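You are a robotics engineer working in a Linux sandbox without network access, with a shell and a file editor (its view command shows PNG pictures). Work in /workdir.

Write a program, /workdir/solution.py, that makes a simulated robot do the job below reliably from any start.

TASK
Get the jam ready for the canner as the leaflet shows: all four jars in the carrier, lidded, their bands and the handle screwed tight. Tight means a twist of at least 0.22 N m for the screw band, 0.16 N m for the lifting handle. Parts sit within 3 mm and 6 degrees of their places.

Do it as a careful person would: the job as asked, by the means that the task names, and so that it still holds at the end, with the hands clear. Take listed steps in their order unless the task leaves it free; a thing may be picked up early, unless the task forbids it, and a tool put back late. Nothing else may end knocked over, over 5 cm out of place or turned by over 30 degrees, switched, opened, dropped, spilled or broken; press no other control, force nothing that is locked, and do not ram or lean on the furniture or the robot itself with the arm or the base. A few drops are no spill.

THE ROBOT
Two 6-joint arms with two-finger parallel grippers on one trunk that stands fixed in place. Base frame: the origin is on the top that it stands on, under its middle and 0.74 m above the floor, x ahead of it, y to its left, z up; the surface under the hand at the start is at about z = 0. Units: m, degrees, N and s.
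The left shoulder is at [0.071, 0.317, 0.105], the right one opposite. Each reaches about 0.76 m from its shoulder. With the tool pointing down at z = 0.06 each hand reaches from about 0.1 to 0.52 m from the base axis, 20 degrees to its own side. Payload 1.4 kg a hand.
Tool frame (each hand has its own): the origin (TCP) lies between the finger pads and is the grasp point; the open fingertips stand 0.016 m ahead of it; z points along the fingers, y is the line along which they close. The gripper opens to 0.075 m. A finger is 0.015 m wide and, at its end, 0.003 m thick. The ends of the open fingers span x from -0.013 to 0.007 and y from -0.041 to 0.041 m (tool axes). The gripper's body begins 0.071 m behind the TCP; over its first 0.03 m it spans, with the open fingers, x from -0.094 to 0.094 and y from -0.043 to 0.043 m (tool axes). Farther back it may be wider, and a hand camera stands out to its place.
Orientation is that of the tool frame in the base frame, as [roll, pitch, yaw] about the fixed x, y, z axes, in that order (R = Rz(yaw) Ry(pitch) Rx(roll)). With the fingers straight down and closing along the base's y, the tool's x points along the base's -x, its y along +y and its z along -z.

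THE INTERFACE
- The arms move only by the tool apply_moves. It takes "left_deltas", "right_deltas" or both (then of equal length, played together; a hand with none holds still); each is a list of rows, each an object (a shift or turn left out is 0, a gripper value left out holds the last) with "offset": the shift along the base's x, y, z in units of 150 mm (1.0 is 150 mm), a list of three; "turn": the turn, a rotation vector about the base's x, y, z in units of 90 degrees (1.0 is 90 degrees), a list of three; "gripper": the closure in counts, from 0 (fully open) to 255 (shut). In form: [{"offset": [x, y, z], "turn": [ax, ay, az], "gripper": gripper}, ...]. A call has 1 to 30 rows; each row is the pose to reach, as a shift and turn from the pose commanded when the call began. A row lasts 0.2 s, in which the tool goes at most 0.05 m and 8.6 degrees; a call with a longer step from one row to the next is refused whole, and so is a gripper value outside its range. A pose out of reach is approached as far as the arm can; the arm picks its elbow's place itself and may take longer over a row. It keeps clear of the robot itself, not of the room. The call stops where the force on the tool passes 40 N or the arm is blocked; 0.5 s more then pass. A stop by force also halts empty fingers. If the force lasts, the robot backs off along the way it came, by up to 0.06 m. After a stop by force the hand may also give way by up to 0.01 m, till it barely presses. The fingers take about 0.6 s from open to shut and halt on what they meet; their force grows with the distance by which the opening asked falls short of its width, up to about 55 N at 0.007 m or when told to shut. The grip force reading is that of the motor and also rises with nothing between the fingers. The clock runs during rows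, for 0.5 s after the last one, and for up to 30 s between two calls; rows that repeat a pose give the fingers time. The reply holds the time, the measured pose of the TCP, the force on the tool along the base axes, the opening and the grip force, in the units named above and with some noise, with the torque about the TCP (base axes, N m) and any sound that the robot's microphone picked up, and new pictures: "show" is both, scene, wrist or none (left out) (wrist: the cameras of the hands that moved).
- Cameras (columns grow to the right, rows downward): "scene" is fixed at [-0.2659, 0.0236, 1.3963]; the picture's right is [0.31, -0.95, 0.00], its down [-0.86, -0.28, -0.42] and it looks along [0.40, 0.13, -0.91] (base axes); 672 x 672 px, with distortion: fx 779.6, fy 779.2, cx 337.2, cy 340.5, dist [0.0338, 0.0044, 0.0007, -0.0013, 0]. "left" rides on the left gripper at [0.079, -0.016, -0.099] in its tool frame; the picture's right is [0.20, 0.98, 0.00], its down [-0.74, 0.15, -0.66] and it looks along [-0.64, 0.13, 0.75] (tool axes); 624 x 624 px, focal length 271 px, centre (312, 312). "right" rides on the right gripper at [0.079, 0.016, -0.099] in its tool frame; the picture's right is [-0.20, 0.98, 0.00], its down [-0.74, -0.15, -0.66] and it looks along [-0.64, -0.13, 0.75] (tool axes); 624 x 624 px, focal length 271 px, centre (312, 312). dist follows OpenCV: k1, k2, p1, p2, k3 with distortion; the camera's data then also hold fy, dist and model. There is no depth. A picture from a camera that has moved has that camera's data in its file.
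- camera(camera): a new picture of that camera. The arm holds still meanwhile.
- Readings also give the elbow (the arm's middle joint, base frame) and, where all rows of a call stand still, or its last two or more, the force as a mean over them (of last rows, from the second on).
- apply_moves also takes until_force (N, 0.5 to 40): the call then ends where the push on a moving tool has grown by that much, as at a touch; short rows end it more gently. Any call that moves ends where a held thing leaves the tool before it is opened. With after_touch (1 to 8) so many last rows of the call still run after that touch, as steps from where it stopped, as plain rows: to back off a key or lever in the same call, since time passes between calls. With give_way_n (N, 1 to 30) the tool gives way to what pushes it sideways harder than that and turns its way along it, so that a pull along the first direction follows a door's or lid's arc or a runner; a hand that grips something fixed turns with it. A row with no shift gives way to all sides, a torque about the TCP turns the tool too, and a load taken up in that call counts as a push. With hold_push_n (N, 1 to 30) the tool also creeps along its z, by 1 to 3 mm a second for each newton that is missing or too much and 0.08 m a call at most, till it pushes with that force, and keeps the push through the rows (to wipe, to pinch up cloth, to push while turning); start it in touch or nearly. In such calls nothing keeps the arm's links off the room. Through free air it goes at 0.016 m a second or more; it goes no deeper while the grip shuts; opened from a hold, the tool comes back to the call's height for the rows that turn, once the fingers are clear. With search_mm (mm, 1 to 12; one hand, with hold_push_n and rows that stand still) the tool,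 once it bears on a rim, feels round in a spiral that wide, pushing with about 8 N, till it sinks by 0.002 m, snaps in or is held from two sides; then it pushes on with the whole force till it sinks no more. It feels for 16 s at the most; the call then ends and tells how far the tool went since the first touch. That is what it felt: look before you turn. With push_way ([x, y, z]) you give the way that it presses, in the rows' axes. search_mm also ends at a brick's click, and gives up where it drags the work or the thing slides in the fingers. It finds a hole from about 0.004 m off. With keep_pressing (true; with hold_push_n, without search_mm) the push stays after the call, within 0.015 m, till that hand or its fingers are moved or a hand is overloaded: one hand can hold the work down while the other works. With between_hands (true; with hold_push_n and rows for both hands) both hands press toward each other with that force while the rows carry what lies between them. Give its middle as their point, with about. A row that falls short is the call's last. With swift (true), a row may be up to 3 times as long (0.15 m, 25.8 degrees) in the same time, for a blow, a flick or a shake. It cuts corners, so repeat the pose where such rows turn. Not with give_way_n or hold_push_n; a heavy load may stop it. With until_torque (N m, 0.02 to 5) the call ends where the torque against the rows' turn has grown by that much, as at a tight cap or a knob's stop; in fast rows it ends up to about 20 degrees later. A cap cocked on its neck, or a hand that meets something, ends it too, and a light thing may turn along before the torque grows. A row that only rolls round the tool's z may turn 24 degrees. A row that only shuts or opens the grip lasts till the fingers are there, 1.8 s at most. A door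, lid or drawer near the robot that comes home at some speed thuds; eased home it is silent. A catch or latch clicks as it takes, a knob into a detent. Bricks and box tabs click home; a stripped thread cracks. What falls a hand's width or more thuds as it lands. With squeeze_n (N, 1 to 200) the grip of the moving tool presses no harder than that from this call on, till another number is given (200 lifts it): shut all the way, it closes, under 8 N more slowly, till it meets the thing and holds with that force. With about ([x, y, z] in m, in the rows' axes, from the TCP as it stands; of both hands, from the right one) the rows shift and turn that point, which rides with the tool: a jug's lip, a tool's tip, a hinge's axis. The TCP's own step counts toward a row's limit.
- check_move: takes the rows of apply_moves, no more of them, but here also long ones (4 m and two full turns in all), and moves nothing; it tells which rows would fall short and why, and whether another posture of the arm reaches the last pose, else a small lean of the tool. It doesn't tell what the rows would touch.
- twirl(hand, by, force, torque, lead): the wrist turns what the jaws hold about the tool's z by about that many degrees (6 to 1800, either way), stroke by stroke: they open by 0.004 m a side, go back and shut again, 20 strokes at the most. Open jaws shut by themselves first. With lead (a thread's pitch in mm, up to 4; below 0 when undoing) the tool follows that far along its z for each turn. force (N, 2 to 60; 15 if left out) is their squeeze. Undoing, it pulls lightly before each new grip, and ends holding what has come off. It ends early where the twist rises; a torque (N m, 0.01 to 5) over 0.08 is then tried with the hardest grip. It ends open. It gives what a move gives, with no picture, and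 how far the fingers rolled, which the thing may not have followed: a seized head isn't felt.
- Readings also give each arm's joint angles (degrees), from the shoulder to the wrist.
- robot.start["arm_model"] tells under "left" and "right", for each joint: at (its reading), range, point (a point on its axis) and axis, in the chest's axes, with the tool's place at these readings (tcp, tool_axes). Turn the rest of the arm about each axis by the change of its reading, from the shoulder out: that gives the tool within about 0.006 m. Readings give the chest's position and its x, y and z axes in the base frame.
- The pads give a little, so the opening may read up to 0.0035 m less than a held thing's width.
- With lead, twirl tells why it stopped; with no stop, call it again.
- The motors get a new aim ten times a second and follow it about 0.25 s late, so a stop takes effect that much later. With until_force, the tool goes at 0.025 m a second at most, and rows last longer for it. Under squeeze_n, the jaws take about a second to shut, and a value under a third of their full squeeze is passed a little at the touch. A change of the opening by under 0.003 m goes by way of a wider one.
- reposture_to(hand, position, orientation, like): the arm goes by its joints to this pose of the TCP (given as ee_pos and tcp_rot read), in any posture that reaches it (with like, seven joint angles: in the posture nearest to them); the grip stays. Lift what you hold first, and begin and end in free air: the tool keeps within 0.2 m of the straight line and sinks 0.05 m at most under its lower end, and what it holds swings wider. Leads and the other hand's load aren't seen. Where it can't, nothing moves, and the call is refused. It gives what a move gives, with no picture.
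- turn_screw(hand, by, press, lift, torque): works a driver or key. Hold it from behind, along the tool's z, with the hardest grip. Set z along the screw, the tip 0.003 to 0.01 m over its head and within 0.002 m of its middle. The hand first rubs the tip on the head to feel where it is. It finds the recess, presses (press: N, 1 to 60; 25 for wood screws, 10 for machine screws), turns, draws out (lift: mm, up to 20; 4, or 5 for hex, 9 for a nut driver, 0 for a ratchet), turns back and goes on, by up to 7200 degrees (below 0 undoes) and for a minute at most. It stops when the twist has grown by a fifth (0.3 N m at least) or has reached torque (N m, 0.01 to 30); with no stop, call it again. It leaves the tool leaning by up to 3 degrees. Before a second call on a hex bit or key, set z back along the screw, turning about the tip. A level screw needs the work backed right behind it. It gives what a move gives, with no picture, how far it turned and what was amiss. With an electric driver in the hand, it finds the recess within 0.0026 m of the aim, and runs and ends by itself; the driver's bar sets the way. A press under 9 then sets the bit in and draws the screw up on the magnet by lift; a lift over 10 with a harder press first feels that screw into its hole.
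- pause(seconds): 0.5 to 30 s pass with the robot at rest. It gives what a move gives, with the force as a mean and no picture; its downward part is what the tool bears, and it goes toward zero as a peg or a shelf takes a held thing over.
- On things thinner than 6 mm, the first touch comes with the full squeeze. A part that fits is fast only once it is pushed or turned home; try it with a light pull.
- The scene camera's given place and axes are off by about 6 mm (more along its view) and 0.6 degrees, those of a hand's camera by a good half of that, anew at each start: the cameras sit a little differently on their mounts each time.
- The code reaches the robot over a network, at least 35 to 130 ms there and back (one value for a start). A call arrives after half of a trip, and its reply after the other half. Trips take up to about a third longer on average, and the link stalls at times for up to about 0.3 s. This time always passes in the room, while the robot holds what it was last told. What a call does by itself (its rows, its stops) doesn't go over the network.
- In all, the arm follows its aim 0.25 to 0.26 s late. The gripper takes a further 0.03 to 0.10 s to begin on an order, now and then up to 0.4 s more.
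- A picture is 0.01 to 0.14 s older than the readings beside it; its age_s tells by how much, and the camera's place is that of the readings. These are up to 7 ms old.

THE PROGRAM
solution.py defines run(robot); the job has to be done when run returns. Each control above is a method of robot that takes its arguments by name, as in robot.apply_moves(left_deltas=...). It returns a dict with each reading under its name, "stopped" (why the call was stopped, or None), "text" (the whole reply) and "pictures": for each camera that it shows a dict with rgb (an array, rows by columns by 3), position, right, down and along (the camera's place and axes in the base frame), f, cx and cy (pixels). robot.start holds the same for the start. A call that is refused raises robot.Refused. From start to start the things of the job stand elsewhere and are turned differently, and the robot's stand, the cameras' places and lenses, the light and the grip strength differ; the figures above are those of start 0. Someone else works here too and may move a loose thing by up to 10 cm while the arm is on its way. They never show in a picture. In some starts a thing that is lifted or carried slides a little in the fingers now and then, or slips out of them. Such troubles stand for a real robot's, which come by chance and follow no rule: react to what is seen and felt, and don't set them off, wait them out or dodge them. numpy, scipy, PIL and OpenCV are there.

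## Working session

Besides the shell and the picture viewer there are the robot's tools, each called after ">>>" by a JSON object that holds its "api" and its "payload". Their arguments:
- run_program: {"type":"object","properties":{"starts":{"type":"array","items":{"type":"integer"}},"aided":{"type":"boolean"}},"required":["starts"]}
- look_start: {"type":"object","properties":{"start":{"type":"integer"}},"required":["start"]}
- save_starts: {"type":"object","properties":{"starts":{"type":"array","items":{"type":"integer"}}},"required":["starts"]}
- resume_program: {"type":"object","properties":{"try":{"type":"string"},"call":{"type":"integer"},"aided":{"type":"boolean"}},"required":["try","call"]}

Start 0 reads:
time: 0.0
left_ee_pos: [0.2251, 0.6149, 0.109]
left_tcp_rot: [179.7, -0.4, -179.1]
left_ft_force: [-0.7, -0.4, -1.0]
left_moment: [0.04, 0.0, -0.03]
left_grip_width: 0.075
left_finger_force: 0.1
left_joint angles: [-56.3, 23.8, 0.0, 79.4, 76.8, 90.4, -55.4]
left_elbow: [0.13, 0.4051, 0.347]
right_ee_pos: [0.398, -0.2946, 0.122]
right_tcp_rot: [179.4, -1.2, 179.7]
right_ft_force: [0.2, -0.5, 0.3]
right_moment: [0.02, 0.0, 0.04]
right_grip_width: 0.075
right_finger_force: 0.1
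right_joint angles: [0.5, 25.9, 0.0, 73.5, 81.7, 89.4, 0.8]
right_elbow: [0.195, -0.2989, 0.342]
chest position: [-0.0, 0.0001, 0.1052]
chest axes: [[1.0, 0.0, 0.0], [0.0, 1.0, 0.0], [0.0, 0.0, 1.0]]
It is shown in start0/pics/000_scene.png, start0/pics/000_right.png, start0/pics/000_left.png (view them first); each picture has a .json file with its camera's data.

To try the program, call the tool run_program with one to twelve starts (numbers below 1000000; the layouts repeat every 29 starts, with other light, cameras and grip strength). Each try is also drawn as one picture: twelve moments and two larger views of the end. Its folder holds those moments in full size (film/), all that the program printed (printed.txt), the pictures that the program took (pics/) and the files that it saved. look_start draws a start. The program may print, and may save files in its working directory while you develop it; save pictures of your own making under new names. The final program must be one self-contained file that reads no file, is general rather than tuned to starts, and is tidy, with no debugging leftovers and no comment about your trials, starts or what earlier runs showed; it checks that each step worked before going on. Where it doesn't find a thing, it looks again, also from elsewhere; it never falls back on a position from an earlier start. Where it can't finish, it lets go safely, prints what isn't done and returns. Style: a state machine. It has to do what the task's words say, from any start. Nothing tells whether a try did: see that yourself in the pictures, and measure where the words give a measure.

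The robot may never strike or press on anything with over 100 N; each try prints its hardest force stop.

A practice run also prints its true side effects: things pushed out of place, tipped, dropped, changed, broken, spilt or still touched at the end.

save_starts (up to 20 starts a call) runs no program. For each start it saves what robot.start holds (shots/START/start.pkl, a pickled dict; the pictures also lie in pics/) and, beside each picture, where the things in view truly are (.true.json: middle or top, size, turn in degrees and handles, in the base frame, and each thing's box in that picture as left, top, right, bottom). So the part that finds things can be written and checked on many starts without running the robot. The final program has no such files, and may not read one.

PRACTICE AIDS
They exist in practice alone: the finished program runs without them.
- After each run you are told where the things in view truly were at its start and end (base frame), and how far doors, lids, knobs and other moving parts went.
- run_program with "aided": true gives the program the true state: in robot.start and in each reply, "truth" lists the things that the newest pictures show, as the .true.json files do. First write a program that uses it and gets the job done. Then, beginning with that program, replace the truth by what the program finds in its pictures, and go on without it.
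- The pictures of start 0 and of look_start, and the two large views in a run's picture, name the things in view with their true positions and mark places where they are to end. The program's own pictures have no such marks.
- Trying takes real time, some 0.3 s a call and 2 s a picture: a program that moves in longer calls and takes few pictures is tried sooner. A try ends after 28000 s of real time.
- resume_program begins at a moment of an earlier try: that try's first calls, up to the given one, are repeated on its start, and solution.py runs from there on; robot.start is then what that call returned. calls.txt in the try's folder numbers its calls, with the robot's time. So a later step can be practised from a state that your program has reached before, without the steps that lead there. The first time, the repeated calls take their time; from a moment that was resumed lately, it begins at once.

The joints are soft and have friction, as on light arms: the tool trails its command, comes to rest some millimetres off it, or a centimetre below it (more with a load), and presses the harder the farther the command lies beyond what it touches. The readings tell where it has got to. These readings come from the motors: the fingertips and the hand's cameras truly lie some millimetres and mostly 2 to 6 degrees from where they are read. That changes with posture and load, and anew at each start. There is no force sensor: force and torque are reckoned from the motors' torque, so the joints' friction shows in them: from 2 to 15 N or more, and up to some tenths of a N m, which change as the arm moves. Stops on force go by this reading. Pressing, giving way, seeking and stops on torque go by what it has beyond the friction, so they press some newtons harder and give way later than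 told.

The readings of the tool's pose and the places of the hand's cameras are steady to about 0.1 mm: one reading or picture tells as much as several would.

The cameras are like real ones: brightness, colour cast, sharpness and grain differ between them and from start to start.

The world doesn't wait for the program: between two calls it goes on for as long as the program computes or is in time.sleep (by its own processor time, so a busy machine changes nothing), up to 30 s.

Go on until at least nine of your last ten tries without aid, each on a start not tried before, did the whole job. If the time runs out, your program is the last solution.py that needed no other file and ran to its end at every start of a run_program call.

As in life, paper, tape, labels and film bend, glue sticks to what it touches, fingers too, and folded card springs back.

```bash
cd /workdir; ls -laR . | head -50; cat start0/pics/*.json; nproc; free -g; python3 -V
```

```text
.:
total 16
drwxr-xr-x  4 agent agent 4096 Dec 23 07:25 .
drwxr-xr-x 22 root  root  4096 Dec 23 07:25 ..
drwxr-xr-x  2 agent agent 4096 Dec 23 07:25 pics
drwxr-xr-x  3 agent agent 4096 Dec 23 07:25 start0

./pics:
total 8
drwxr-xr-x 2 agent agent 4096 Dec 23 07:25 .
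drwxr-xr-x 4 agent agent 4096 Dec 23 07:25 ..

./start0:
total 12
drwxr-xr-x 3 agent agent 4096 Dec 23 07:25 .
drwxr-xr-x 4 agent agent 4096 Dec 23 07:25 ..
drwxr-xr-x 2 agent agent 4096 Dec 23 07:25 pics

./start0/pics:
total 1492
drwxr-xr-x 2 agent agent   4096 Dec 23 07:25 .
drwxr-xr-x 3 agent agent   4096 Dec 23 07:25 ..
-rw-r--r-- 1 agent agent    198 Jan  1  1970 000_left.json
-rw-r--r-- 1 agent agent 527936 Jan  1  1970 000_left.png
-rw-r--r-- 1 agent agent    199 Jan  1  1970 000_right.json
-rw-r--r-- 1 agent agent 419571 Jan  1  1970 000_right.png
-rw-r--r-- 1 agent agent    276 Jan  1  1970 000_scene.json
-rw-r--r-- 1 agent agent 556294 Jan  1  1970 000_scene.png
{"position": [0.1465, 0.5955, 0.2083], "right": [-0.2188, 0.9757, 0.0044], "down": [0.7389, 0.1627, 0.6538], "along": [0.6372, 0.1464, -0.7566], "f": 270.7, "cx": 312.0, "cy": 312.0, "age_s": 0.024}{"position": [0.321, -0.2795, 0.2232], "right": [0.2072, 0.9783, 0.0054], "down": [0.7501, -0.1624, 0.6411], "along": [0.6281, -0.1288, -0.7674], "f": 270.7, "cx": 312.0, "cy": 312.0, "age_s": 0.037}{"position": [-0.2659, 0.0236, 1.3963], "right": [0.3094, -0.9509, 0.0], "down": [-0.864, -0.2811, -0.4176], "along": [0.3971, 0.1292, -0.9086], "f": 779.6, "cx": 337.2, "cy": 340.5, "fy": 779.2, "dist": [0.0338, 0.0044, 0.0007, -0.0013, 0], "model": "radial", "age_s": 0.048}2
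               total        used        free      shared  buff/cache   available
Mem:               3           0           3           0           0           3
Swap:              0           0           0
Python 3.13.15
```

View /workdir/start0/pics/000_scene.png

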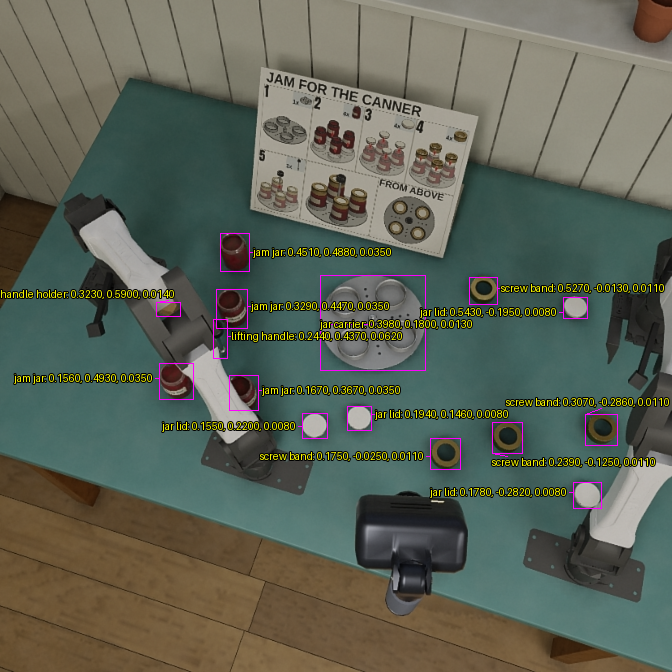

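View /workdir/start0/pics/000_right.png

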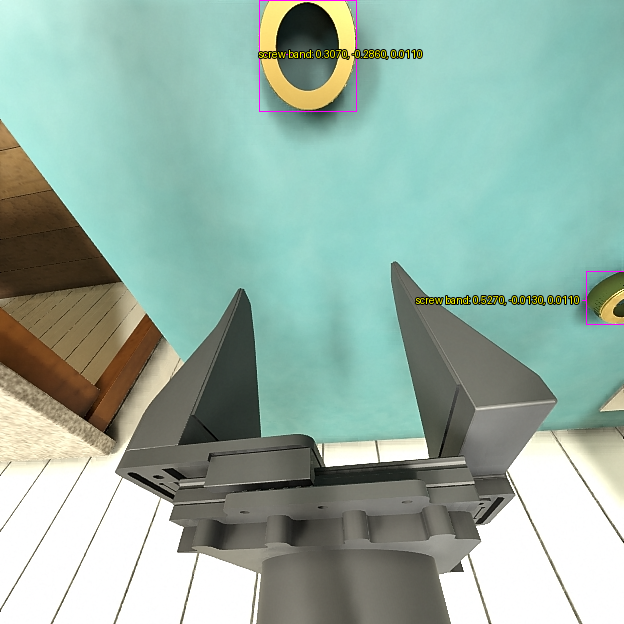

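View /workdir/start0/pics/000_left.png

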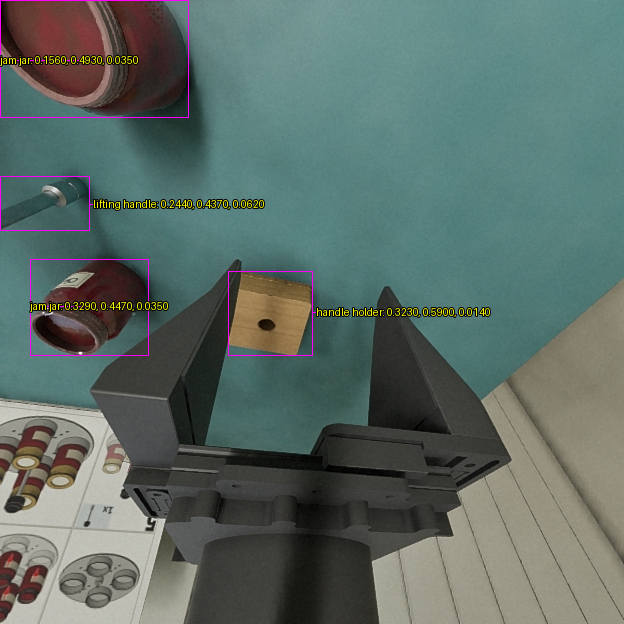

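>>> {"api": "save_starts", "payload": {"starts": [0,1,2,3,4,5,6,7,8,9,10,11,12,13,14,15,16,17,18,19]}}

```text
shots/0: start.pkl, pics/000_scene.true.json, pics/000_right.true.json, pics/000_left.true.json
shots/1: start.pkl, pics/000_scene.true.json, pics/000_right.true.json, pics/000_left.true.json
shots/2: start.pkl, pics/000_scene.true.json, pics/000_right.true.json, pics/000_left.true.json
shots/3: start.pkl, pics/000_scene.true.json, pics/000_right.true.json, pics/000_left.true.json
shots/4: start.pkl, pics/000_scene.true.json, pics/000_right.true.json, pics/000_left.true.json
shots/5: start.pkl, pics/000_scene.true.json, pics/000_right.true.json, pics/000_left.true.json
shots/6: start.pkl, pics/000_scene.true.json, pics/000_right.true.json, pics/000_left.true.json
shots/7: start.pkl, pics/000_scene.true.json, pics/000_right.true.json, pics/000_left.true.json
shots/8: start.pkl, pics/000_scene.true.json, pics/000_right.true.json, pics/000_left.true.json
shots/9: start.pkl, pics/000_scene.true.json, pics/000_right.true.json, pics/000_left.true.json
shots/10: start.pkl, pics/000_scene.true.json, pics/000_right.true.json, pics/000_left.true.json
shots/11: start.pkl, pics/000_scene.true.json, pics/000_right.true.json, pics/000_left.true.json
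shots/12: start.pkl, pics/000_scene.true.json, pics/000_right.true.json, pics/000_left.true.json
shots/13: start.pkl, pics/000_scene.true.json, pics/000_right.true.json, pics/000_left.true.json
shots/14: start.pkl, pics/000_scene.true.json, pics/000_right.true.json, pics/000_left.true.json
shots/15: start.pkl, pics/000_scene.true.json, pics/000_right.true.json, pics/000_left.true.json
shots/16: start.pkl, pics/000_scene.true.json, pics/000_right.true.json, pics/000_left.true.json
shots/17: start.pkl, pics/000_scene.true.json, pics/000_right.true.json, pics/000_left.true.json
shots/18: start.pkl, pics/000_scene.true.json, pics/000_right.true.json, pics/000_left.true.json
shots/19: start.pkl, pics/000_scene.true.json, pics/000_right.true.json, pics/000_left.true.json
```

```bash
cd /workdir; python3 -c "
from PIL import Image
im=Image.open('start0/pics/000_scene.png').crop((240,55,490,270)).resize((1250,1075),Image.LANCZOS); im.save('/tmp/leaf.png')"; pip list 2>/dev/null
```

```text
(no output)
```

```bash
cd /workdir; ls shots shots/0 shots/0/pics; python3 -c "
import pickle, json
s=pickle.load(open('shots/0/start.pkl','rb'))
for k,v in s.items():
    if k=='pictures':
        for c,p in v.items(): print(c,{kk:(vv if kk!='rgb' else vv.shape) for kk,vv in p.items()})
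    else: print(k,':',v)
"; cat shots/0/pics/000_scene.true.json; python3 -c "
import numpy, scipy, cv2, PIL; print(numpy.__version__, scipy.__version__, cv2.__version__, PIL.__version__)
import pkgutil; print(sorted(m.name for m in pkgutil.iter_modules() if 'site-packages' in str(m.module_finder)))"; which gcc g++ cc
```

```text
shots:
0
1
10
11
12
13
14
15
16
17
18
19
2
3
4
5
6
7
8
9

shots/0:
pics
start.pkl

shots/0/pics:
000_left.json
000_left.png
000_left.true.json
000_right.json
000_right.png
000_right.true.json
000_scene.json
000_scene.png
000_scene.true.json
stopped : None
text : time: 0.0
left_ee_pos: [0.2251, 0.6149, 0.109]
left_tcp_rot: [179.7, -0.4, -179.1]
left_ft_force: [-0.7, -0.4, -1.0]
left_moment: [0.04, 0.0, -0.03]
left_grip_width: 0.075
left_finger_force: 0.1
left_joint angles: [-56.3, 23.8, 0.0, 79.4, 76.8, 90.4, -55.4]
left_elbow: [0.13, 0.4051, 0.347]
right_ee_pos: [0.398, -0.2946, 0.122]
right_tcp_rot: [179.4, -1.2, 179.7]
right_ft_force: [0.2, -0.5, 0.3]
right_moment: [0.02, 0.0, 0.04]
right_grip_width: 0.075
right_finger_force: 0.1
right_joint angles: [0.5, 25.9, 0.0, 73.5, 81.7, 89.4, 0.8]
right_elbow: [0.195, -0.2989, 0.342]
chest position: [-0.0, 0.0001, 0.1052]
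chest axes: [[1.0, 0.0, 0.0], [0.0, 1.0, 0.0], [0.0, 0.0, 1.0]]
time : 0.0
left_ee_pos : [0.2251, 0.6149, 0.109]
left_tcp_rot : [179.7, -0.4, -179.1]
left_ft_force : [-0.7, -0.4, -1.0]
left_moment : [0.04, 0.0, -0.03]
left_grip_width : 0.075
left_finger_force : 0.1
left_joint angles : [-56.3, 23.8, 0.0, 79.4, 76.8, 90.4, -55.4]
left_elbow : [0.13, 0.4051, 0.347]
right_ee_pos : [0.398, -0.2946, 0.122]
right_tcp_rot : [179.4, -1.2, 179.7]
right_ft_force : [0.2, -0.5, 0.3]
right_moment : [0.02, 0.0, 0.04]
right_grip_width : 0.075
right_finger_force : 0.1
right_joint angles : [0.5, 25.9, 0.0, 73.5, 81.7, 89.4, 0.8]
right_elbow : [0.195, -0.2989, 0.342]
chest position : [-0.0, 0.0001, 0.1052]
chest axes : [[1.0, 0.0, 0.0], [0.0, 1.0, 0.0], [0.0, 0.0, 1.0]]
scene {'position': array([-0.2659,  0.0236,  1.3963]), 'right': array([ 0.3094, -0.9509,  0.    ]), 'down': array([-0.864 , -0.2811, -0.4176]), 'along': array([ 0.3971,  0.1292, -0.9086]), 'f': 779.6, 'cx': 337.2, 'cy': 340.5, 'fy': 779.2, 'dist': array([ 0.0338,  0.0044,  0.0007, -0.0013,  0.    ]), 'model': 'radial', 'age_s': 0.048, 'rgb': (672, 672, 3)}
right {'position': array([ 0.321 , -0.2795,  0.2232]), 'right': array([0.2072, 0.9783, 0.0054]), 'down': array([ 0.7501, -0.1624,  0.6411]), 'along': array([ 0.6281, -0.1288, -0.7674]), 'f': 270.7, 'cx': 312.0, 'cy': 312.0, 'age_s': 0.037, 'rgb': (624, 624, 3)}
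left {'position': array([0.1465, 0.5955, 0.2083]), 'right': array([-0.2188,  0.9757,  0.0044]), 'down': array([0.7389, 0.1627, 0.6538]), 'along': array([ 0.6372,  0.1464, -0.7566]), 'f': 270.7, 'cx': 312.0, 'cy': 312.0, 'age_s': 0.024, 'rgb': (624, 624, 3)}
arm_model : {'left': {'at': [-56.27, 23.8, 0.0, 79.43, 76.77, 90.45, -55.36], 'range': [[-148.0, 173.0], [-88.0, 118.0], [0.0, 0.0], [2.0, 175.0], [-88.0, 88.0], [2.0, 178.0], [-118.0, 118.0]], 'point': [[0.06, 0.3, -0.0409], [0.0711, 0.3166, 0.0], [0.0711, 0.3166, 0.0], [0.1303, 0.4052, 0.2416], [0.2704, 0.615, 0.2439], [0.2923, 0.6479, 0.1699], [0.2701, 0.6152, 0.1346]], 'axis': [[0.0, 0.0, -1.0], [-0.8317, 0.5553, 0.0], [0.0, 0.0, 0.0], [-0.8317, 0.5553, 0.0], [-0.8317, 0.5553, 0.0], [0.5553, 0.8317, 0.0], [0.0064, -0.0043, 1.0]], 'slides': [False, False, False, False, False, False, False], 'tcp': [0.2253, 0.615, 0.0039], 'tool_axes': [[-0.9999, -0.0159, 0.0064], [-0.0159, 0.9999, 0.0044], [-0.0064, 0.0043, -1.0]]}, 'right': {'at': [0.5, 25.92, 0.0, 73.51, 81.74, 89.4, 0.76], 'range': [[-148.0, 173.0], [-88.0, 118.0], [0.0, 0.0], [2.0, 175.0], [-88.0, 88.0], [2.0, 178.0], [-118.0, 118.0]], 'point': [[0.06, -0.3, -0.0409], [0.08, -0.2998, 0.0], [0.08, -0.2998, 0.0], [0.1954, -0.2988, 0.2375], [0.4469, -0.2966, 0.2565], [0.4849, -0.2963, 0.1818], [0.4447, -0.2963, 0.1473]], 'axis': [[0.0, 0.0, 1.0], [-0.0087, 1.0, 0.0], [0.0, 0.0, 0.0], [-0.0087, 1.0, 0.0], [-0.0087, 1.0, 0.0], [-0.9998, -0.0087, 0.0204], [-0.0205, 0.0103, -0.9997]], 'slides': [False, False, False, False, False, False, False], 'tcp': [0.398, -0.2947, 0.0172], 'tool_axes': [[-0.9998, 0.0046, 0.0205], [0.0048, 0.9999, 0.0102], [-0.0205, 0.0103, -0.9997]]}}
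{"time_s": 0.0, "things": [{"name": "jar carrier", "centre": [0.398, 0.18, 0.013], "size": [0.208, 0.208, 0.026], "yaw": 118.0, "tilt": 0, "foot_top_z": [0.0, 0.026], "box": [320, 275, 425, 370]}, {"name": "jam jar", "centre": [0.167, 0.367, 0.035], "size": [0.054, 0.054, 0.07], "yaw": -18.0, "tilt": 0, "foot_top_z": [0.0, 0.07], "box": [229, 375, 258, 410]}, {"name": "jar lid", "centre": [0.543, -0.195, 0.008], "size": [0.044, 0.044, 0.015], "yaw": 119.0, "tilt": 0, "foot_top_z": [0.0, 0.015], "box": [563, 297, 587, 318]}, {"name": "jam jar", "centre": [0.156, 0.493, 0.035], "size": [0.054, 0.054, 0.07], "yaw": -76.0, "tilt": 0, "foot_top_z": [0.0, 0.07], "box": [159, 363, 193, 399]}, {"name": "jar lid", "centre": [0.178, -0.282, 0.008], "size": [0.044, 0.044, 0.015], "yaw": -1.0, "tilt": 0, "foot_top_z": [0.0, 0.015], "box": [573, 482, 601, 508]}, {"name": "jam jar", "centre": [0.329, 0.447, 0.035], "size": [0.054, 0.054, 0.07], "yaw": -39.0, "tilt": 0, "foot_top_z": [0.0, 0.07], "box": [216, 289, 247, 328]}, {"name": "jar lid", "centre": [0.155, 0.22, 0.008], "size": [0.044, 0.044, 0.015], "yaw": 96.0, "tilt": 0, "foot_top_z": [0.0, 0.015], "box": [302, 413, 327, 438]}, {"name": "jam jar", "centre": [0.451, 0.488, 0.035], "size": [0.054, 0.054, 0.07], "yaw": 93.0, "tilt": 0, "foot_top_z": [0.0, 0.07], "box": [220, 233, 249, 271]}, {"name": "jar lid", "centre": [0.194, 0.146, 0.008], "size": [0.044, 0.044, 0.015], "yaw": -97.0, "tilt": 0, "foot_top_z": [0.0, 0.015], "box": [347, 406, 371, 430]}, {"name": "screw band", "centre": [0.527, -0.013, 0.011], "size": [0.052, 0.052, 0.021], "yaw": -105.0, "tilt": 0, "foot_top_z": [0.0, 0.021], "box": [469, 277, 497, 304]}, {"name": "screw band", "centre": [0.239, -0.125, 0.011], "size": [0.052, 0.052, 0.021], "yaw": 137.0, "tilt":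 0, "foot_top_z": [0.0, 0.021], "box": [492, 422, 522, 453]}, {"name": "screw band", "centre": [0.175, -0.025, 0.011], "size": [0.052, 0.052, 0.021], "yaw": 152.0, "tilt": 0, "foot_top_z": [0.0, 0.021], "box": [430, 438, 460, 469]}, {"name": "screw band", "centre": [0.307, -0.286, 0.011], "size": [0.052, 0.052, 0.021], "yaw": 69.0, "tilt": 0, "foot_top_z": [0.0, 0.021], "box": [585, 414, 617, 445]}, {"name": "lifting handle", "centre": [0.244, 0.437, 0.062], "size": [0.032, 0.032, 0.124], "yaw": 107.0, "tilt": 0, "foot_top_z": [0.0, 0.124], "box": [213, 319, 227, 358]}, {"name": "handle holder", "centre": [0.323, 0.59, 0.014], "size": [0.07, 0.07, 0.028], "yaw": -90.0, "tilt": 0, "foot_top_z": [0.0, 0.028], "box": [156, 302, 180, 316]}]}2.3.5 1.16.1 4.12.0 12.3.0
['OpenGL', 'PIL', 'absl', 'etils', 'fsspec', 'glfw', 'importlib_resources', 'mujoco', 'numpy', 'scipy', 'typing_extensions', 'zipp']which: no gcc in (/usr/local/sbin:/usr/local/bin:/usr/sbin:/usr/bin:/sbin:/bin)
which: no g++ in (/usr/local/sbin:/usr/local/bin:/usr/sbin:/usr/bin:/sbin:/bin)
which: no cc in (/usr/local/sbin:/usr/local/bin:/usr/sbin:/usr/bin:/sbin:/bin)
```

View /tmp/leaf.png

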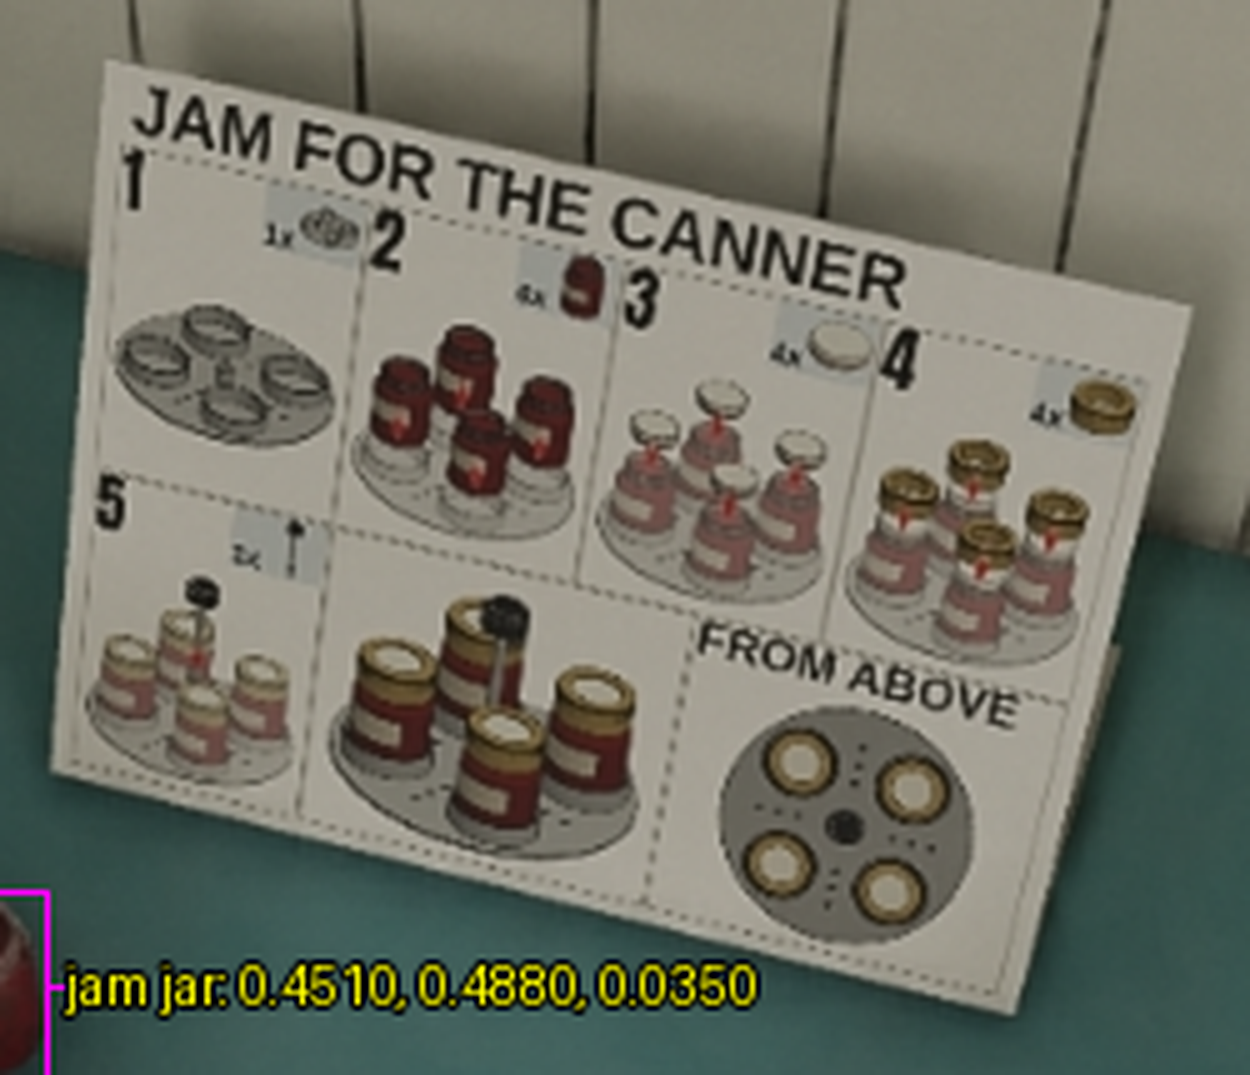

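```bash
cd /workdir; python3 -c "
import pickle, json, numpy as np
from PIL import Image
for g in range(2):
    W=Image.new('RGB',(672*3,672*2))
    for i in range(6):
        s=pickle.load(open(f'shots/{g*6+i}/start.pkl','rb'))
        W.paste(Image.fromarray(s['pictures']['scene']['rgb']),((i%3)*672,(i//3)*672))
    W.save(f'/tmp/m{g}.png')
for i in range(20):
    t=json.load(open(f'shots/{i}/pics/000_scene.true.json'))
    s=pickle.load(open(f'shots/{i}/start.pkl','rb'))
    print(i, s['left_ee_pos'], s['right_ee_pos'], s['pictures']['scene']['position'], s['chest position'])
    d={}
    for th in t['things']: d.setdefault(th['name'],[]).append(th)
    for k,v in d.items(): print('   ',k,v[0]['size'],[tuple(x['centre']) for x in v], v[0]['yaw'] if len(v)==1 else '')
"
```

```text
0 [0.2251, 0.6149, 0.109] [0.398, -0.2946, 0.122] [-0.2659  0.0236  1.3963] [-0.0, 0.0001, 0.1052]
    jar carrier [0.208, 0.208, 0.026] [(0.398, 0.18, 0.013)] 118.0
    jam jar [0.054, 0.054, 0.07] [(0.167, 0.367, 0.035), (0.156, 0.493, 0.035), (0.329, 0.447, 0.035), (0.451, 0.488, 0.035)] 
    jar lid [0.044, 0.044, 0.015] [(0.543, -0.195, 0.008), (0.178, -0.282, 0.008), (0.155, 0.22, 0.008), (0.194, 0.146, 0.008)] 
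    screw band [0.052, 0.052, 0.021] [(0.527, -0.013, 0.011), (0.239, -0.125, 0.011), (0.175, -0.025, 0.011), (0.307, -0.286, 0.011)] 
    lifting handle [0.032, 0.032, 0.124] [(0.244, 0.437, 0.062)] 107.0
    handle holder [0.07, 0.07, 0.028] [(0.323, 0.59, 0.014)] -90.0
1 [0.398, 0.2939, 0.1116] [0.3983, -0.295, 0.1216] [-0.0018  0.4313  1.4035] [-0.0, 0.0001, 0.1049]
    jar carrier [0.208, 0.208, 0.026] [(0.199, 0.081, 0.013)] 94.0
    jam jar [0.054, 0.054, 0.07] [(0.175, 0.416, 0.035), (0.293, 0.392, 0.035), (0.415, 0.145, 0.035), (0.422, 0.274, 0.035)] 
    jar lid [0.044, 0.044, 0.015] [(0.263, -0.276, 0.008), (0.27, -0.147, 0.008), (0.48, -0.1, 0.008), (0.266, -0.396, 0.008)] 
    screw band [0.052, 0.052, 0.021] [(0.391, -0.122, 0.011), (0.453, -0.392, 0.011), (0.36, -0.2, 0.011), (0.193, -0.181, 0.011)] 
    lifting handle [0.032, 0.032, 0.124] [(0.189, 0.324, 0.062)] 79.0
    handle holder [0.07, 0.07, 0.028] [(0.323, 0.49, 0.014)] -90.0
    leaflet [0.42, 0.193, 0.265] [(0.661, 0.024, 0.133)] -93.0
2 [0.3977, 0.2948, 0.1144] [0.3973, -0.2942, 0.1225] [-0.2322  0.0957  1.3818] [-0.0, -0.0002, 0.105]
    jar carrier [0.208, 0.208, 0.026] [(0.387, 0.202, 0.013)] -93.0
    jam jar [0.054, 0.054, 0.07] [(0.171, 0.24, 0.035), (0.205, 0.419, 0.035), (0.31, 0.426, 0.035), (0.22, 0.592, 0.035)] 
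    jar lid [0.044, 0.044, 0.015] [(0.24, -0.074, 0.008), (0.228, -0.307, 0.008), (0.453, -0.074, 0.008), (0.458, 0.004, 0.008)] 
    screw band [0.052, 0.052, 0.021] [(0.334, -0.124, 0.011), (0.299, -0.253, 0.011), (0.243, 0.008, 0.011), (0.379, -0.288, 0.011)] 
    lifting handle [0.032, 0.032, 0.124] [(0.569, 0.393, 0.062)] 81.0
    handle holder [0.07, 0.07, 0.028] [(0.323, 0.59, 0.014)] -90.0
    leaflet [0.42, 0.193, 0.265] [(0.694, 0.129, 0.133)] -95.0
3 [0.3982, 0.2946, 0.1138] [0.3981, -0.2951, 0.1216] [-0.0926  0.1131  1.1261] [0.0, -0.0001, 0.1049]
    jar carrier [0.208, 0.208, 0.026] [(0.343, 0.228, 0.013)] -124.0
    jam jar [0.054, 0.054, 0.07] [(0.423, 0.47, 0.035), (0.226, 0.584, 0.035), (0.268, 0.422, 0.035), (0.322, 0.503, 0.035)] 
    jar lid [0.044, 0.044, 0.015] [(0.12, -0.125, 0.008), (0.113, 0.076, 0.008), (0.361, 0.042, 0.008), (0.236, -0.052, 0.008)] 
    screw band [0.052, 0.052, 0.021] [(0.294, -0.177, 0.011), (0.473, -0.165, 0.011), (0.439, -0.043, 0.011), (0.19, -0.343, 0.011)] 
    lifting handle [0.032, 0.032, 0.124] [(0.119, 0.4, 0.062)] -31.0
    handle holder [0.07, 0.07, 0.028] [(0.323, 0.59, 0.014)] -90.0
    leaflet [0.42, 0.193, 0.265] [(0.683, 0.121, 0.133)] -93.0
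4 [0.397, 0.2936, 0.1145] [0.3974, -0.295, 0.122] [-0.1879  0.4063  1.3887] [0.0, -0.0001, 0.1049]
    jar carrier [0.208, 0.208, 0.026] [(0.267, 0.173, 0.013)] -56.0
    jam jar [0.054, 0.054, 0.07] [(0.271, 0.372, 0.035), (0.177, 0.437, 0.035), (0.106, 0.558, 0.035), (0.39, 0.371, 0.035)] 
    jar lid [0.044, 0.044, 0.015] [(0.385, -0.209, 0.008), (0.436, -0.027, 0.008), (0.261, -0.171, 0.008), (0.058, 0.096, 0.008)] 
    screw band [0.052, 0.052, 0.021] [(0.353, -0.081, 0.011), (0.021, -0.152, 0.011), (0.164, -0.315, 0.011), (0.221, -0.032, 0.011)] 
    lifting handle [0.032, 0.032, 0.124] [(0.401, 0.584, 0.062)] -158.0
    leaflet [0.42, 0.193, 0.265] [(0.584, 0.252, 0.133)] -84.0
    handle holder [0.07, 0.07, 0.028] [(0.223, 0.59, 0.014)] -90.0
5 [0.3981, 0.2946, 0.1143] [0.3976, -0.2955, 0.1219] [ 0.1159 -0.2019  1.1354] [-0.0, -0.0, 0.1049]
    jar carrier [0.208, 0.208, 0.026] [(0.413, 0.028, 0.013)] -88.0
    jam jar [0.054, 0.054, 0.07] [(0.215, 0.252, 0.035), (0.197, 0.117, 0.035), (0.37, 0.275, 0.035), (0.466, 0.27, 0.035)] 
    jar lid [0.044, 0.044, 0.015] [(0.223, 0.021, 0.008), (0.152, -0.058, 0.008), (0.562, -0.314, 0.008), (0.269, -0.119, 0.008)] 
    screw band [0.052, 0.052, 0.021] [(0.201, -0.461, 0.011), (0.245, -0.197, 0.011), (0.395, -0.29, 0.011), (0.388, -0.463, 0.011)] 
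    lifting handle [0.032, 0.032, 0.124] [(0.26, 0.375, 0.062)] -93.0
    handle holder [0.07, 0.07, 0.028] [(0.323, 0.44, 0.014)] -90.0
    leaflet [0.42, 0.193, 0.265] [(0.68, 0.146, 0.133)] -87.0
6 [0.2207, 0.5072, 0.1139] [0.3979, -0.2946, 0.1225] [-0.027   0.3423  1.3931] [-0.0001, 0.0001, 0.1049]
    jar carrier [0.208, 0.208, 0.026] [(0.331, 0.244, 0.013)] 95.0
    jam jar [0.054, 0.054, 0.07] [(0.138, 0.406, 0.035), (0.487, 0.432, 0.035), (0.457, 0.571, 0.035), (0.284, 0.424, 0.035)] 
    jar lid [0.044, 0.044, 0.015] [(0.191, -0.232, 0.008), (0.169, 0.081, 0.008), (0.405, -0.111, 0.008), (0.255, -0.152, 0.008)] 
    screw band [0.052, 0.052, 0.021] [(0.454, -0.209, 0.011), (0.246, -0.003, 0.011), (0.394, 0.055, 0.011), (0.16, -0.124, 0.011)] 
    lifting handle [0.032, 0.032, 0.124] [(0.119, 0.496, 0.062)] 105.0
    handle holder [0.07, 0.07, 0.028] [(0.323, 0.59, 0.014)] -90.0
7 [0.397, 0.295, 0.115] [0.3982, -0.294, 0.1223] [-0.0932 -1.1851  1.3915] [0.0001, -0.0, 0.105]
    jar carrier [0.208, 0.208, 0.026] [(0.409, 0.103, 0.013)] -82.0
    jam jar [0.054, 0.054, 0.07] [(0.434, 0.41, 0.035), (0.415, 0.534, 0.035), (0.33, 0.322, 0.035), (0.221, 0.377, 0.035)] 
    jar lid [0.044, 0.044, 0.015] [(0.231, -0.268, 0.008), (0.385, -0.071, 0.008), (0.21, 0.023, 0.008), (0.428, -0.163, 0.008)] 
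    screw band [0.052, 0.052, 0.021] [(0.26, -0.428, 0.011), (0.308, -0.153, 0.011), (0.492, -0.365, 0.011)] 
    lifting handle [0.032, 0.032, 0.124] [(0.432, 0.305, 0.062)] 147.0
    handle holder [0.07, 0.07, 0.028] [(0.323, 0.49, 0.014)] -90.0
    leaflet [0.42, 0.193, 0.265] [(0.681, 0.067, 0.133)] -84.0
8 [0.3975, 0.2946, 0.1081] [0.3978, -0.2944, 0.1212] [0.0857 0.4785 1.1866] [0.0, 0.0, 0.105]
    jar carrier [0.208, 0.208, 0.026] [(0.396, 0.284, 0.013)] -167.0
    jam jar [0.054, 0.054, 0.07] [(0.273, 0.508, 0.035), (0.218, 0.723, 0.035), (0.172, 0.509, 0.035), (0.519, 0.62, 0.035)] 
    jar lid [0.044, 0.044, 0.015] [(0.173, 0.145, 0.008), (0.337, -0.223, 0.008), (0.154, 0.009, 0.008), (0.486, 0.094, 0.008)] 
    screw band [0.052, 0.052, 0.021] [(0.292, -0.13, 0.011), (0.45, 0.007, 0.011), (0.365, -0.001, 0.011), (0.174, -0.085, 0.011)] 
    lifting handle [0.032, 0.032, 0.124] [(0.396, 0.444, 0.062)] 74.0
    leaflet [0.42, 0.193, 0.265] [(0.678, 0.28, 0.133)] -98.0
    handle holder [0.07, 0.07, 0.028] [(0.323, 0.69, 0.014)] -90.0
9 [0.3974, 0.295, 0.1103] [0.1865, -0.6292, 0.1177] [-0.1043 -0.1798  1.473 ] [0.0001, -0.0, 0.1051]
    jar carrier [0.208, 0.208, 0.026] [(0.228, -0.172, 0.013)] 94.0
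    jam jar [0.054, 0.054, 0.07] [(0.291, -0.009, 0.035), (0.29, 0.086, 0.035), (0.107, 0.117, 0.035), (0.435, -0.016, 0.035)] 
    jar lid [0.044, 0.044, 0.015] [(0.252, -0.414, 0.008), (0.338, -0.469, 0.008), (0.462, -0.309, 0.008), (0.104, -0.423, 0.008)] 
    screw band [0.052, 0.052, 0.021] [(0.367, -0.55, 0.011), (0.129, -0.607, 0.011), (0.506, -0.402, 0.011), (0.38, -0.707, 0.011)] 
    lifting handle [0.032, 0.032, 0.124] [(0.199, 0.035, 0.062)] 102.0
    handle holder [0.07, 0.07, 0.028] [(0.323, 0.19, 0.014)] -90.0
10 [0.3974, 0.294, 0.1158] [0.3978, -0.2943, 0.1228] [-0.1323  0.3385  1.4076] [-0.0001, -0.0001, 0.105]
    jar carrier [0.208, 0.208, 0.026] [(0.387, 0.204, 0.013)] -94.0
    jam jar [0.054, 0.054, 0.07] [(0.218, 0.233, 0.035), (0.214, 0.438, 0.035), (0.466, 0.523, 0.035), (0.459, 0.414, 0.035)] 
    jar lid [0.044, 0.044, 0.015] [(0.386, -0.086, 0.008), (0.156, 0.096, 0.008), (0.137, -0.143, 0.008), (0.47, -0.018, 0.008)] 
    screw band [0.052, 0.052, 0.021] [(0.184, 0.001, 0.011), (0.411, -0.259, 0.011), (0.298, 0.039, 0.011), (0.23, -0.119, 0.011)] 
    lifting handle [0.032, 0.032, 0.124] [(0.298, 0.356, 0.062)] -136.0
    handle holder [0.07, 0.07, 0.028] [(0.323, 0.59, 0.014)] -90.0
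    leaflet [0.42, 0.193, 0.265] [(0.674, 0.112, 0.133)] -92.0
11 [0.3975, 0.2941, 0.1142] [0.3987, -0.2941, 0.1217] [ 0.0722 -0.0057  1.0583] [0.0001, 0.0001, 0.105]
    jar carrier [0.208, 0.208, 0.026] [(0.435, 0.027, 0.013)] -98.0
    jam jar [0.054, 0.054, 0.07] [(0.351, 0.227, 0.035), (0.232, 0.082, 0.035), (0.194, 0.221, 0.035), (0.225, 0.332, 0.035)] 
    jar lid [0.044, 0.044, 0.015] [(0.2, -0.146, 0.008), (0.31, -0.162, 0.008), (0.389, -0.147, 0.008), (0.492, -0.15, 0.008)] 
    screw band [0.052, 0.052, 0.021] [(0.159, -0.006, 0.011), (0.28, -0.27, 0.011), (0.465, -0.246, 0.011), (0.275, -0.37, 0.011)] 
    handle holder [0.07, 0.07, 0.028] [(0.323, 0.49, 0.014)] -90.0
    leaflet [0.42, 0.193, 0.265] [(0.679, 0.065, 0.133)] -92.0
12 [0.3975, 0.2946, 0.1207] [0.3982, -0.2941, 0.1278] [0.1116 0.487  1.172 ] [-0.0001, 0.0, 0.1051]
    jar carrier [0.208, 0.208, 0.026] [(0.364, 0.301, 0.013)] -105.0
    jam jar [0.054, 0.054, 0.07] [(0.492, 0.562, 0.035), (0.155, 0.493, 0.035), (0.32, 0.484, 0.035), (0.085, 0.581, 0.035)] 
    jar lid [0.044, 0.044, 0.015] [(0.277, -0.137, 0.008), (0.535, -0.111, 0.008), (0.407, 0.095, 0.008), (0.288, -0.011, 0.008)] 
    screw band [0.052, 0.052, 0.021] [(0.151, -0.029, 0.011), (0.458, -0.019, 0.011), (0.35, -0.092, 0.011), (0.218, 0.111, 0.011)] 
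    lifting handle [0.032, 0.032, 0.124] [(0.272, 0.802, 0.062)] 107.0
    leaflet [0.42, 0.193, 0.265] [(0.689, 0.344, 0.133)] -87.0
    handle holder [0.07, 0.07, 0.028] [(0.323, 0.69, 0.014)] -90.0
13 [0.3974, 0.2944, 0.1052] [0.398, -0.2951, 0.1232] [0.1647 0.1264 1.1415] [0.0001, -0.0001, 0.1049]
    jar carrier [0.208, 0.208, 0.026] [(0.355, 0.342, 0.013)] -98.0
    jam jar [0.054, 0.054, 0.07] [(0.09, 0.524, 0.035), (0.22, 0.64, 0.035), (0.455, 0.603, 0.035), (0.359, 0.504, 0.035)] 
    jar lid [0.044, 0.044, 0.015] [(0.337, 0.154, 0.008), (0.408, -0.195, 0.008), (0.129, 0.229, 0.008), (0.431, 0.028, 0.008)] 
    screw band [0.052, 0.052, 0.021] [(0.334, -0.044, 0.011), (0.087, 0.074, 0.011), (0.493, 0.13, 0.011), (0.493, -0.105, 0.011)] 
    lifting handle [0.032, 0.032, 0.124] [(0.282, 0.533, 0.062)] 31.0
    leaflet [0.42, 0.193, 0.265] [(0.71, 0.271, 0.133)] -86.0
    handle holder [0.07, 0.07, 0.028] [(0.323, 0.69, 0.014)] -90.0
14 [0.3954, 0.2945, 0.1146] [0.3978, -0.295, 0.1219] [-0.2095  0.2644  1.4058] [-0.0001, 0.0001, 0.1049]
    jar carrier [0.208, 0.208, 0.026] [(0.386, 0.19, 0.013)] 178.0
    jam jar [0.054, 0.054, 0.07] [(0.448, 0.466, 0.035), (0.434, 0.616, 0.035), (0.109, 0.485, 0.035), (0.475, 0.358, 0.035)] 
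    jar lid [0.044, 0.044, 0.015] [(0.127, -0.028, 0.008), (0.169, 0.127, 0.008), (0.158, 0.205, 0.008), (0.454, -0.147, 0.008)] 
    screw band [0.052, 0.052, 0.021] [(0.35, -0.265, 0.011), (0.311, 0.012, 0.011), (0.421, 0.016, 0.011), (0.245, -0.185, 0.011)] 
    lifting handle [0.032, 0.032, 0.124] [(0.205, 0.386, 0.062)] 19.0
    leaflet [0.42, 0.193, 0.265] [(0.668, 0.269, 0.133)] -88.0
    handle holder [0.07, 0.07, 0.028] [(0.323, 0.59, 0.014)] -90.0
15 [0.3975, 0.2942, 0.1146] [0.3982, -0.2942, 0.1222] [0.0121 0.2725 1.2216] [-0.0, 0.0001, 0.1051]
    jar carrier [0.208, 0.208, 0.026] [(0.372, 0.212, 0.013)] -106.0
    jam jar [0.054, 0.054, 0.07] [(0.484, 0.539, 0.035), (0.191, 0.598, 0.035), (0.181, 0.433, 0.035), (0.362, 0.451, 0.035)] 
    jar lid [0.044, 0.044, 0.015] [(0.223, -0.183, 0.008), (0.194, 0.008, 0.008), (0.108, -0.001, 0.008), (0.329, -0.087, 0.008)] 
    screw band [0.052, 0.052, 0.021] [(0.402, 0.007, 0.011), (0.498, -0.266, 0.011), (0.328, -0.21, 0.011), (0.536, -0.093, 0.011)] 
    lifting handle [0.032, 0.032, 0.124] [(0.329, 0.699, 0.062)] 27.0
    leaflet [0.42, 0.193, 0.265] [(0.684, 0.29, 0.133)] -87.0
    handle holder [0.07, 0.07, 0.028] [(0.323, 0.59, 0.014)] -90.0
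16 [0.3953, 0.2944, 0.1156] [0.1866, -0.629, 0.1173] [-0.0943 -0.1179  1.1201] [-0.0001, 0.0001, 0.105]
    jar carrier [0.208, 0.208, 0.026] [(0.259, -0.115, 0.013)] 125.0
    jam jar [0.054, 0.054, 0.07] [(0.203, 0.101, 0.035), (0.553, 0.199, 0.035), (0.363, 0.117, 0.035), (0.079, 0.092, 0.035)] 
    jar lid [0.044, 0.044, 0.015] [(0.169, -0.378, 0.008), (0.422, -0.626, 0.008), (0.123, -0.486, 0.008), (0.412, -0.408, 0.008)] 
    screw band [0.052, 0.052, 0.021] [(0.279, -0.319, 0.011), (0.268, -0.427, 0.011), (0.211, -0.552, 0.011), (0.315, -0.514, 0.011)] 
    lifting handle [0.032, 0.032, 0.124] [(0.299, 0.206, 0.062)] 14.0
    handle holder [0.07, 0.07, 0.028] [(0.323, 0.29, 0.014)] -90.0
    leaflet [0.42, 0.193, 0.265] [(0.541, -0.076, 0.133)] -87.0
17 [0.3973, 0.2942, 0.1149] [0.398, -0.2954, 0.1224] [0.0389 0.1839 1.083 ] [-0.0002, 0.0001, 0.1049]
    jar carrier [0.208, 0.208, 0.026] [(0.212, 0.051, 0.013)] -72.0
    jam jar [0.054, 0.054, 0.07] [(0.566, 0.27, 0.035), (0.338, 0.245, 0.035), (0.442, 0.108, 0.035), (0.206, 0.431, 0.035)] 
    jar lid [0.044, 0.044, 0.015] [(0.524, -0.376, 0.008), (0.169, -0.26, 0.008), (0.306, -0.207, 0.008), (0.416, -0.34, 0.008)] 
    screw band [0.052, 0.052, 0.021] [(0.455, -0.047, 0.011), (0.316, -0.345, 0.011), (0.403, -0.153, 0.011), (0.157, -0.456, 0.011)] 
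    lifting handle [0.032, 0.032, 0.124] [(0.379, 0.427, 0.062)] -57.0
    handle holder [0.07, 0.07, 0.028] [(0.337, 0.41, 0.014)] -64.0
    leaflet [0.42, 0.193, 0.265] [(0.63, -0.097, 0.133)] -84.0
18 [0.3969, 0.2941, 0.1144] [0.398, -0.2943, 0.1223] [-0.1075 -0.7044  1.0737] [0.0001, -0.0001, 0.1051]
    jar carrier [0.208, 0.208, 0.026] [(0.38, 0.19, 0.013)] -167.0
    jam jar [0.054, 0.054, 0.07] [(0.224, 0.499, 0.035), (0.435, 0.412, 0.035), (0.196, 0.29, 0.035), (0.3, 0.385, 0.035)] 
    jar lid [0.044, 0.044, 0.015] [(0.347, -0.208, 0.008), (0.132, -0.19, 0.008), (0.27, 0.004, 0.008)] 
    screw band [0.052, 0.052, 0.021] [(0.359, -0.078, 0.011), (0.309, -0.286, 0.011), (0.116, 0.107, 0.011), (0.176, -0.073, 0.011)] 
    lifting handle [0.032, 0.032, 0.124] [(0.221, 0.692, 0.062)] 48.0
    leaflet [0.42, 0.193, 0.265] [(0.672, 0.148, 0.133)] -80.0
    handle holder [0.07, 0.07, 0.028] [(0.323, 0.59, 0.014)] -90.0
19 [0.3972, 0.2938, 0.1147] [0.3973, -0.2956, 0.1218] [-0.0857 -0.3813  1.1736] [0.0, 0.0, 0.105]
    jar carrier [0.208, 0.208, 0.026] [(0.281, -0.192, 0.013)] 107.0
    jam jar [0.054, 0.054, 0.07] [(0.267, 0.02, 0.035), (0.407, 0.063, 0.035), (0.134, 0.073, 0.035), (0.226, 0.122, 0.035)] 
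    jar lid [0.044, 0.044, 0.015] [(0.444, -0.387, 0.008), (0.144, -0.369, 0.008), (0.308, -0.399, 0.008), (0.163, -0.513, 0.008)] 
    screw band [0.052, 0.052, 0.021] [(0.16, -0.666, 0.011), (0.306, -0.523, 0.011), (0.393, -0.533, 0.011), (0.338, -0.646, 0.011)] 
    lifting handle [0.032, 0.032, 0.124] [(0.071, -0.111, 0.062)] -78.0
    handle holder [0.07, 0.07, 0.028] [(0.323, 0.19, 0.014)] -90.0
    leaflet [0.42, 0.193, 0.265] [(0.645, -0.286, 0.133)] -75.0
```

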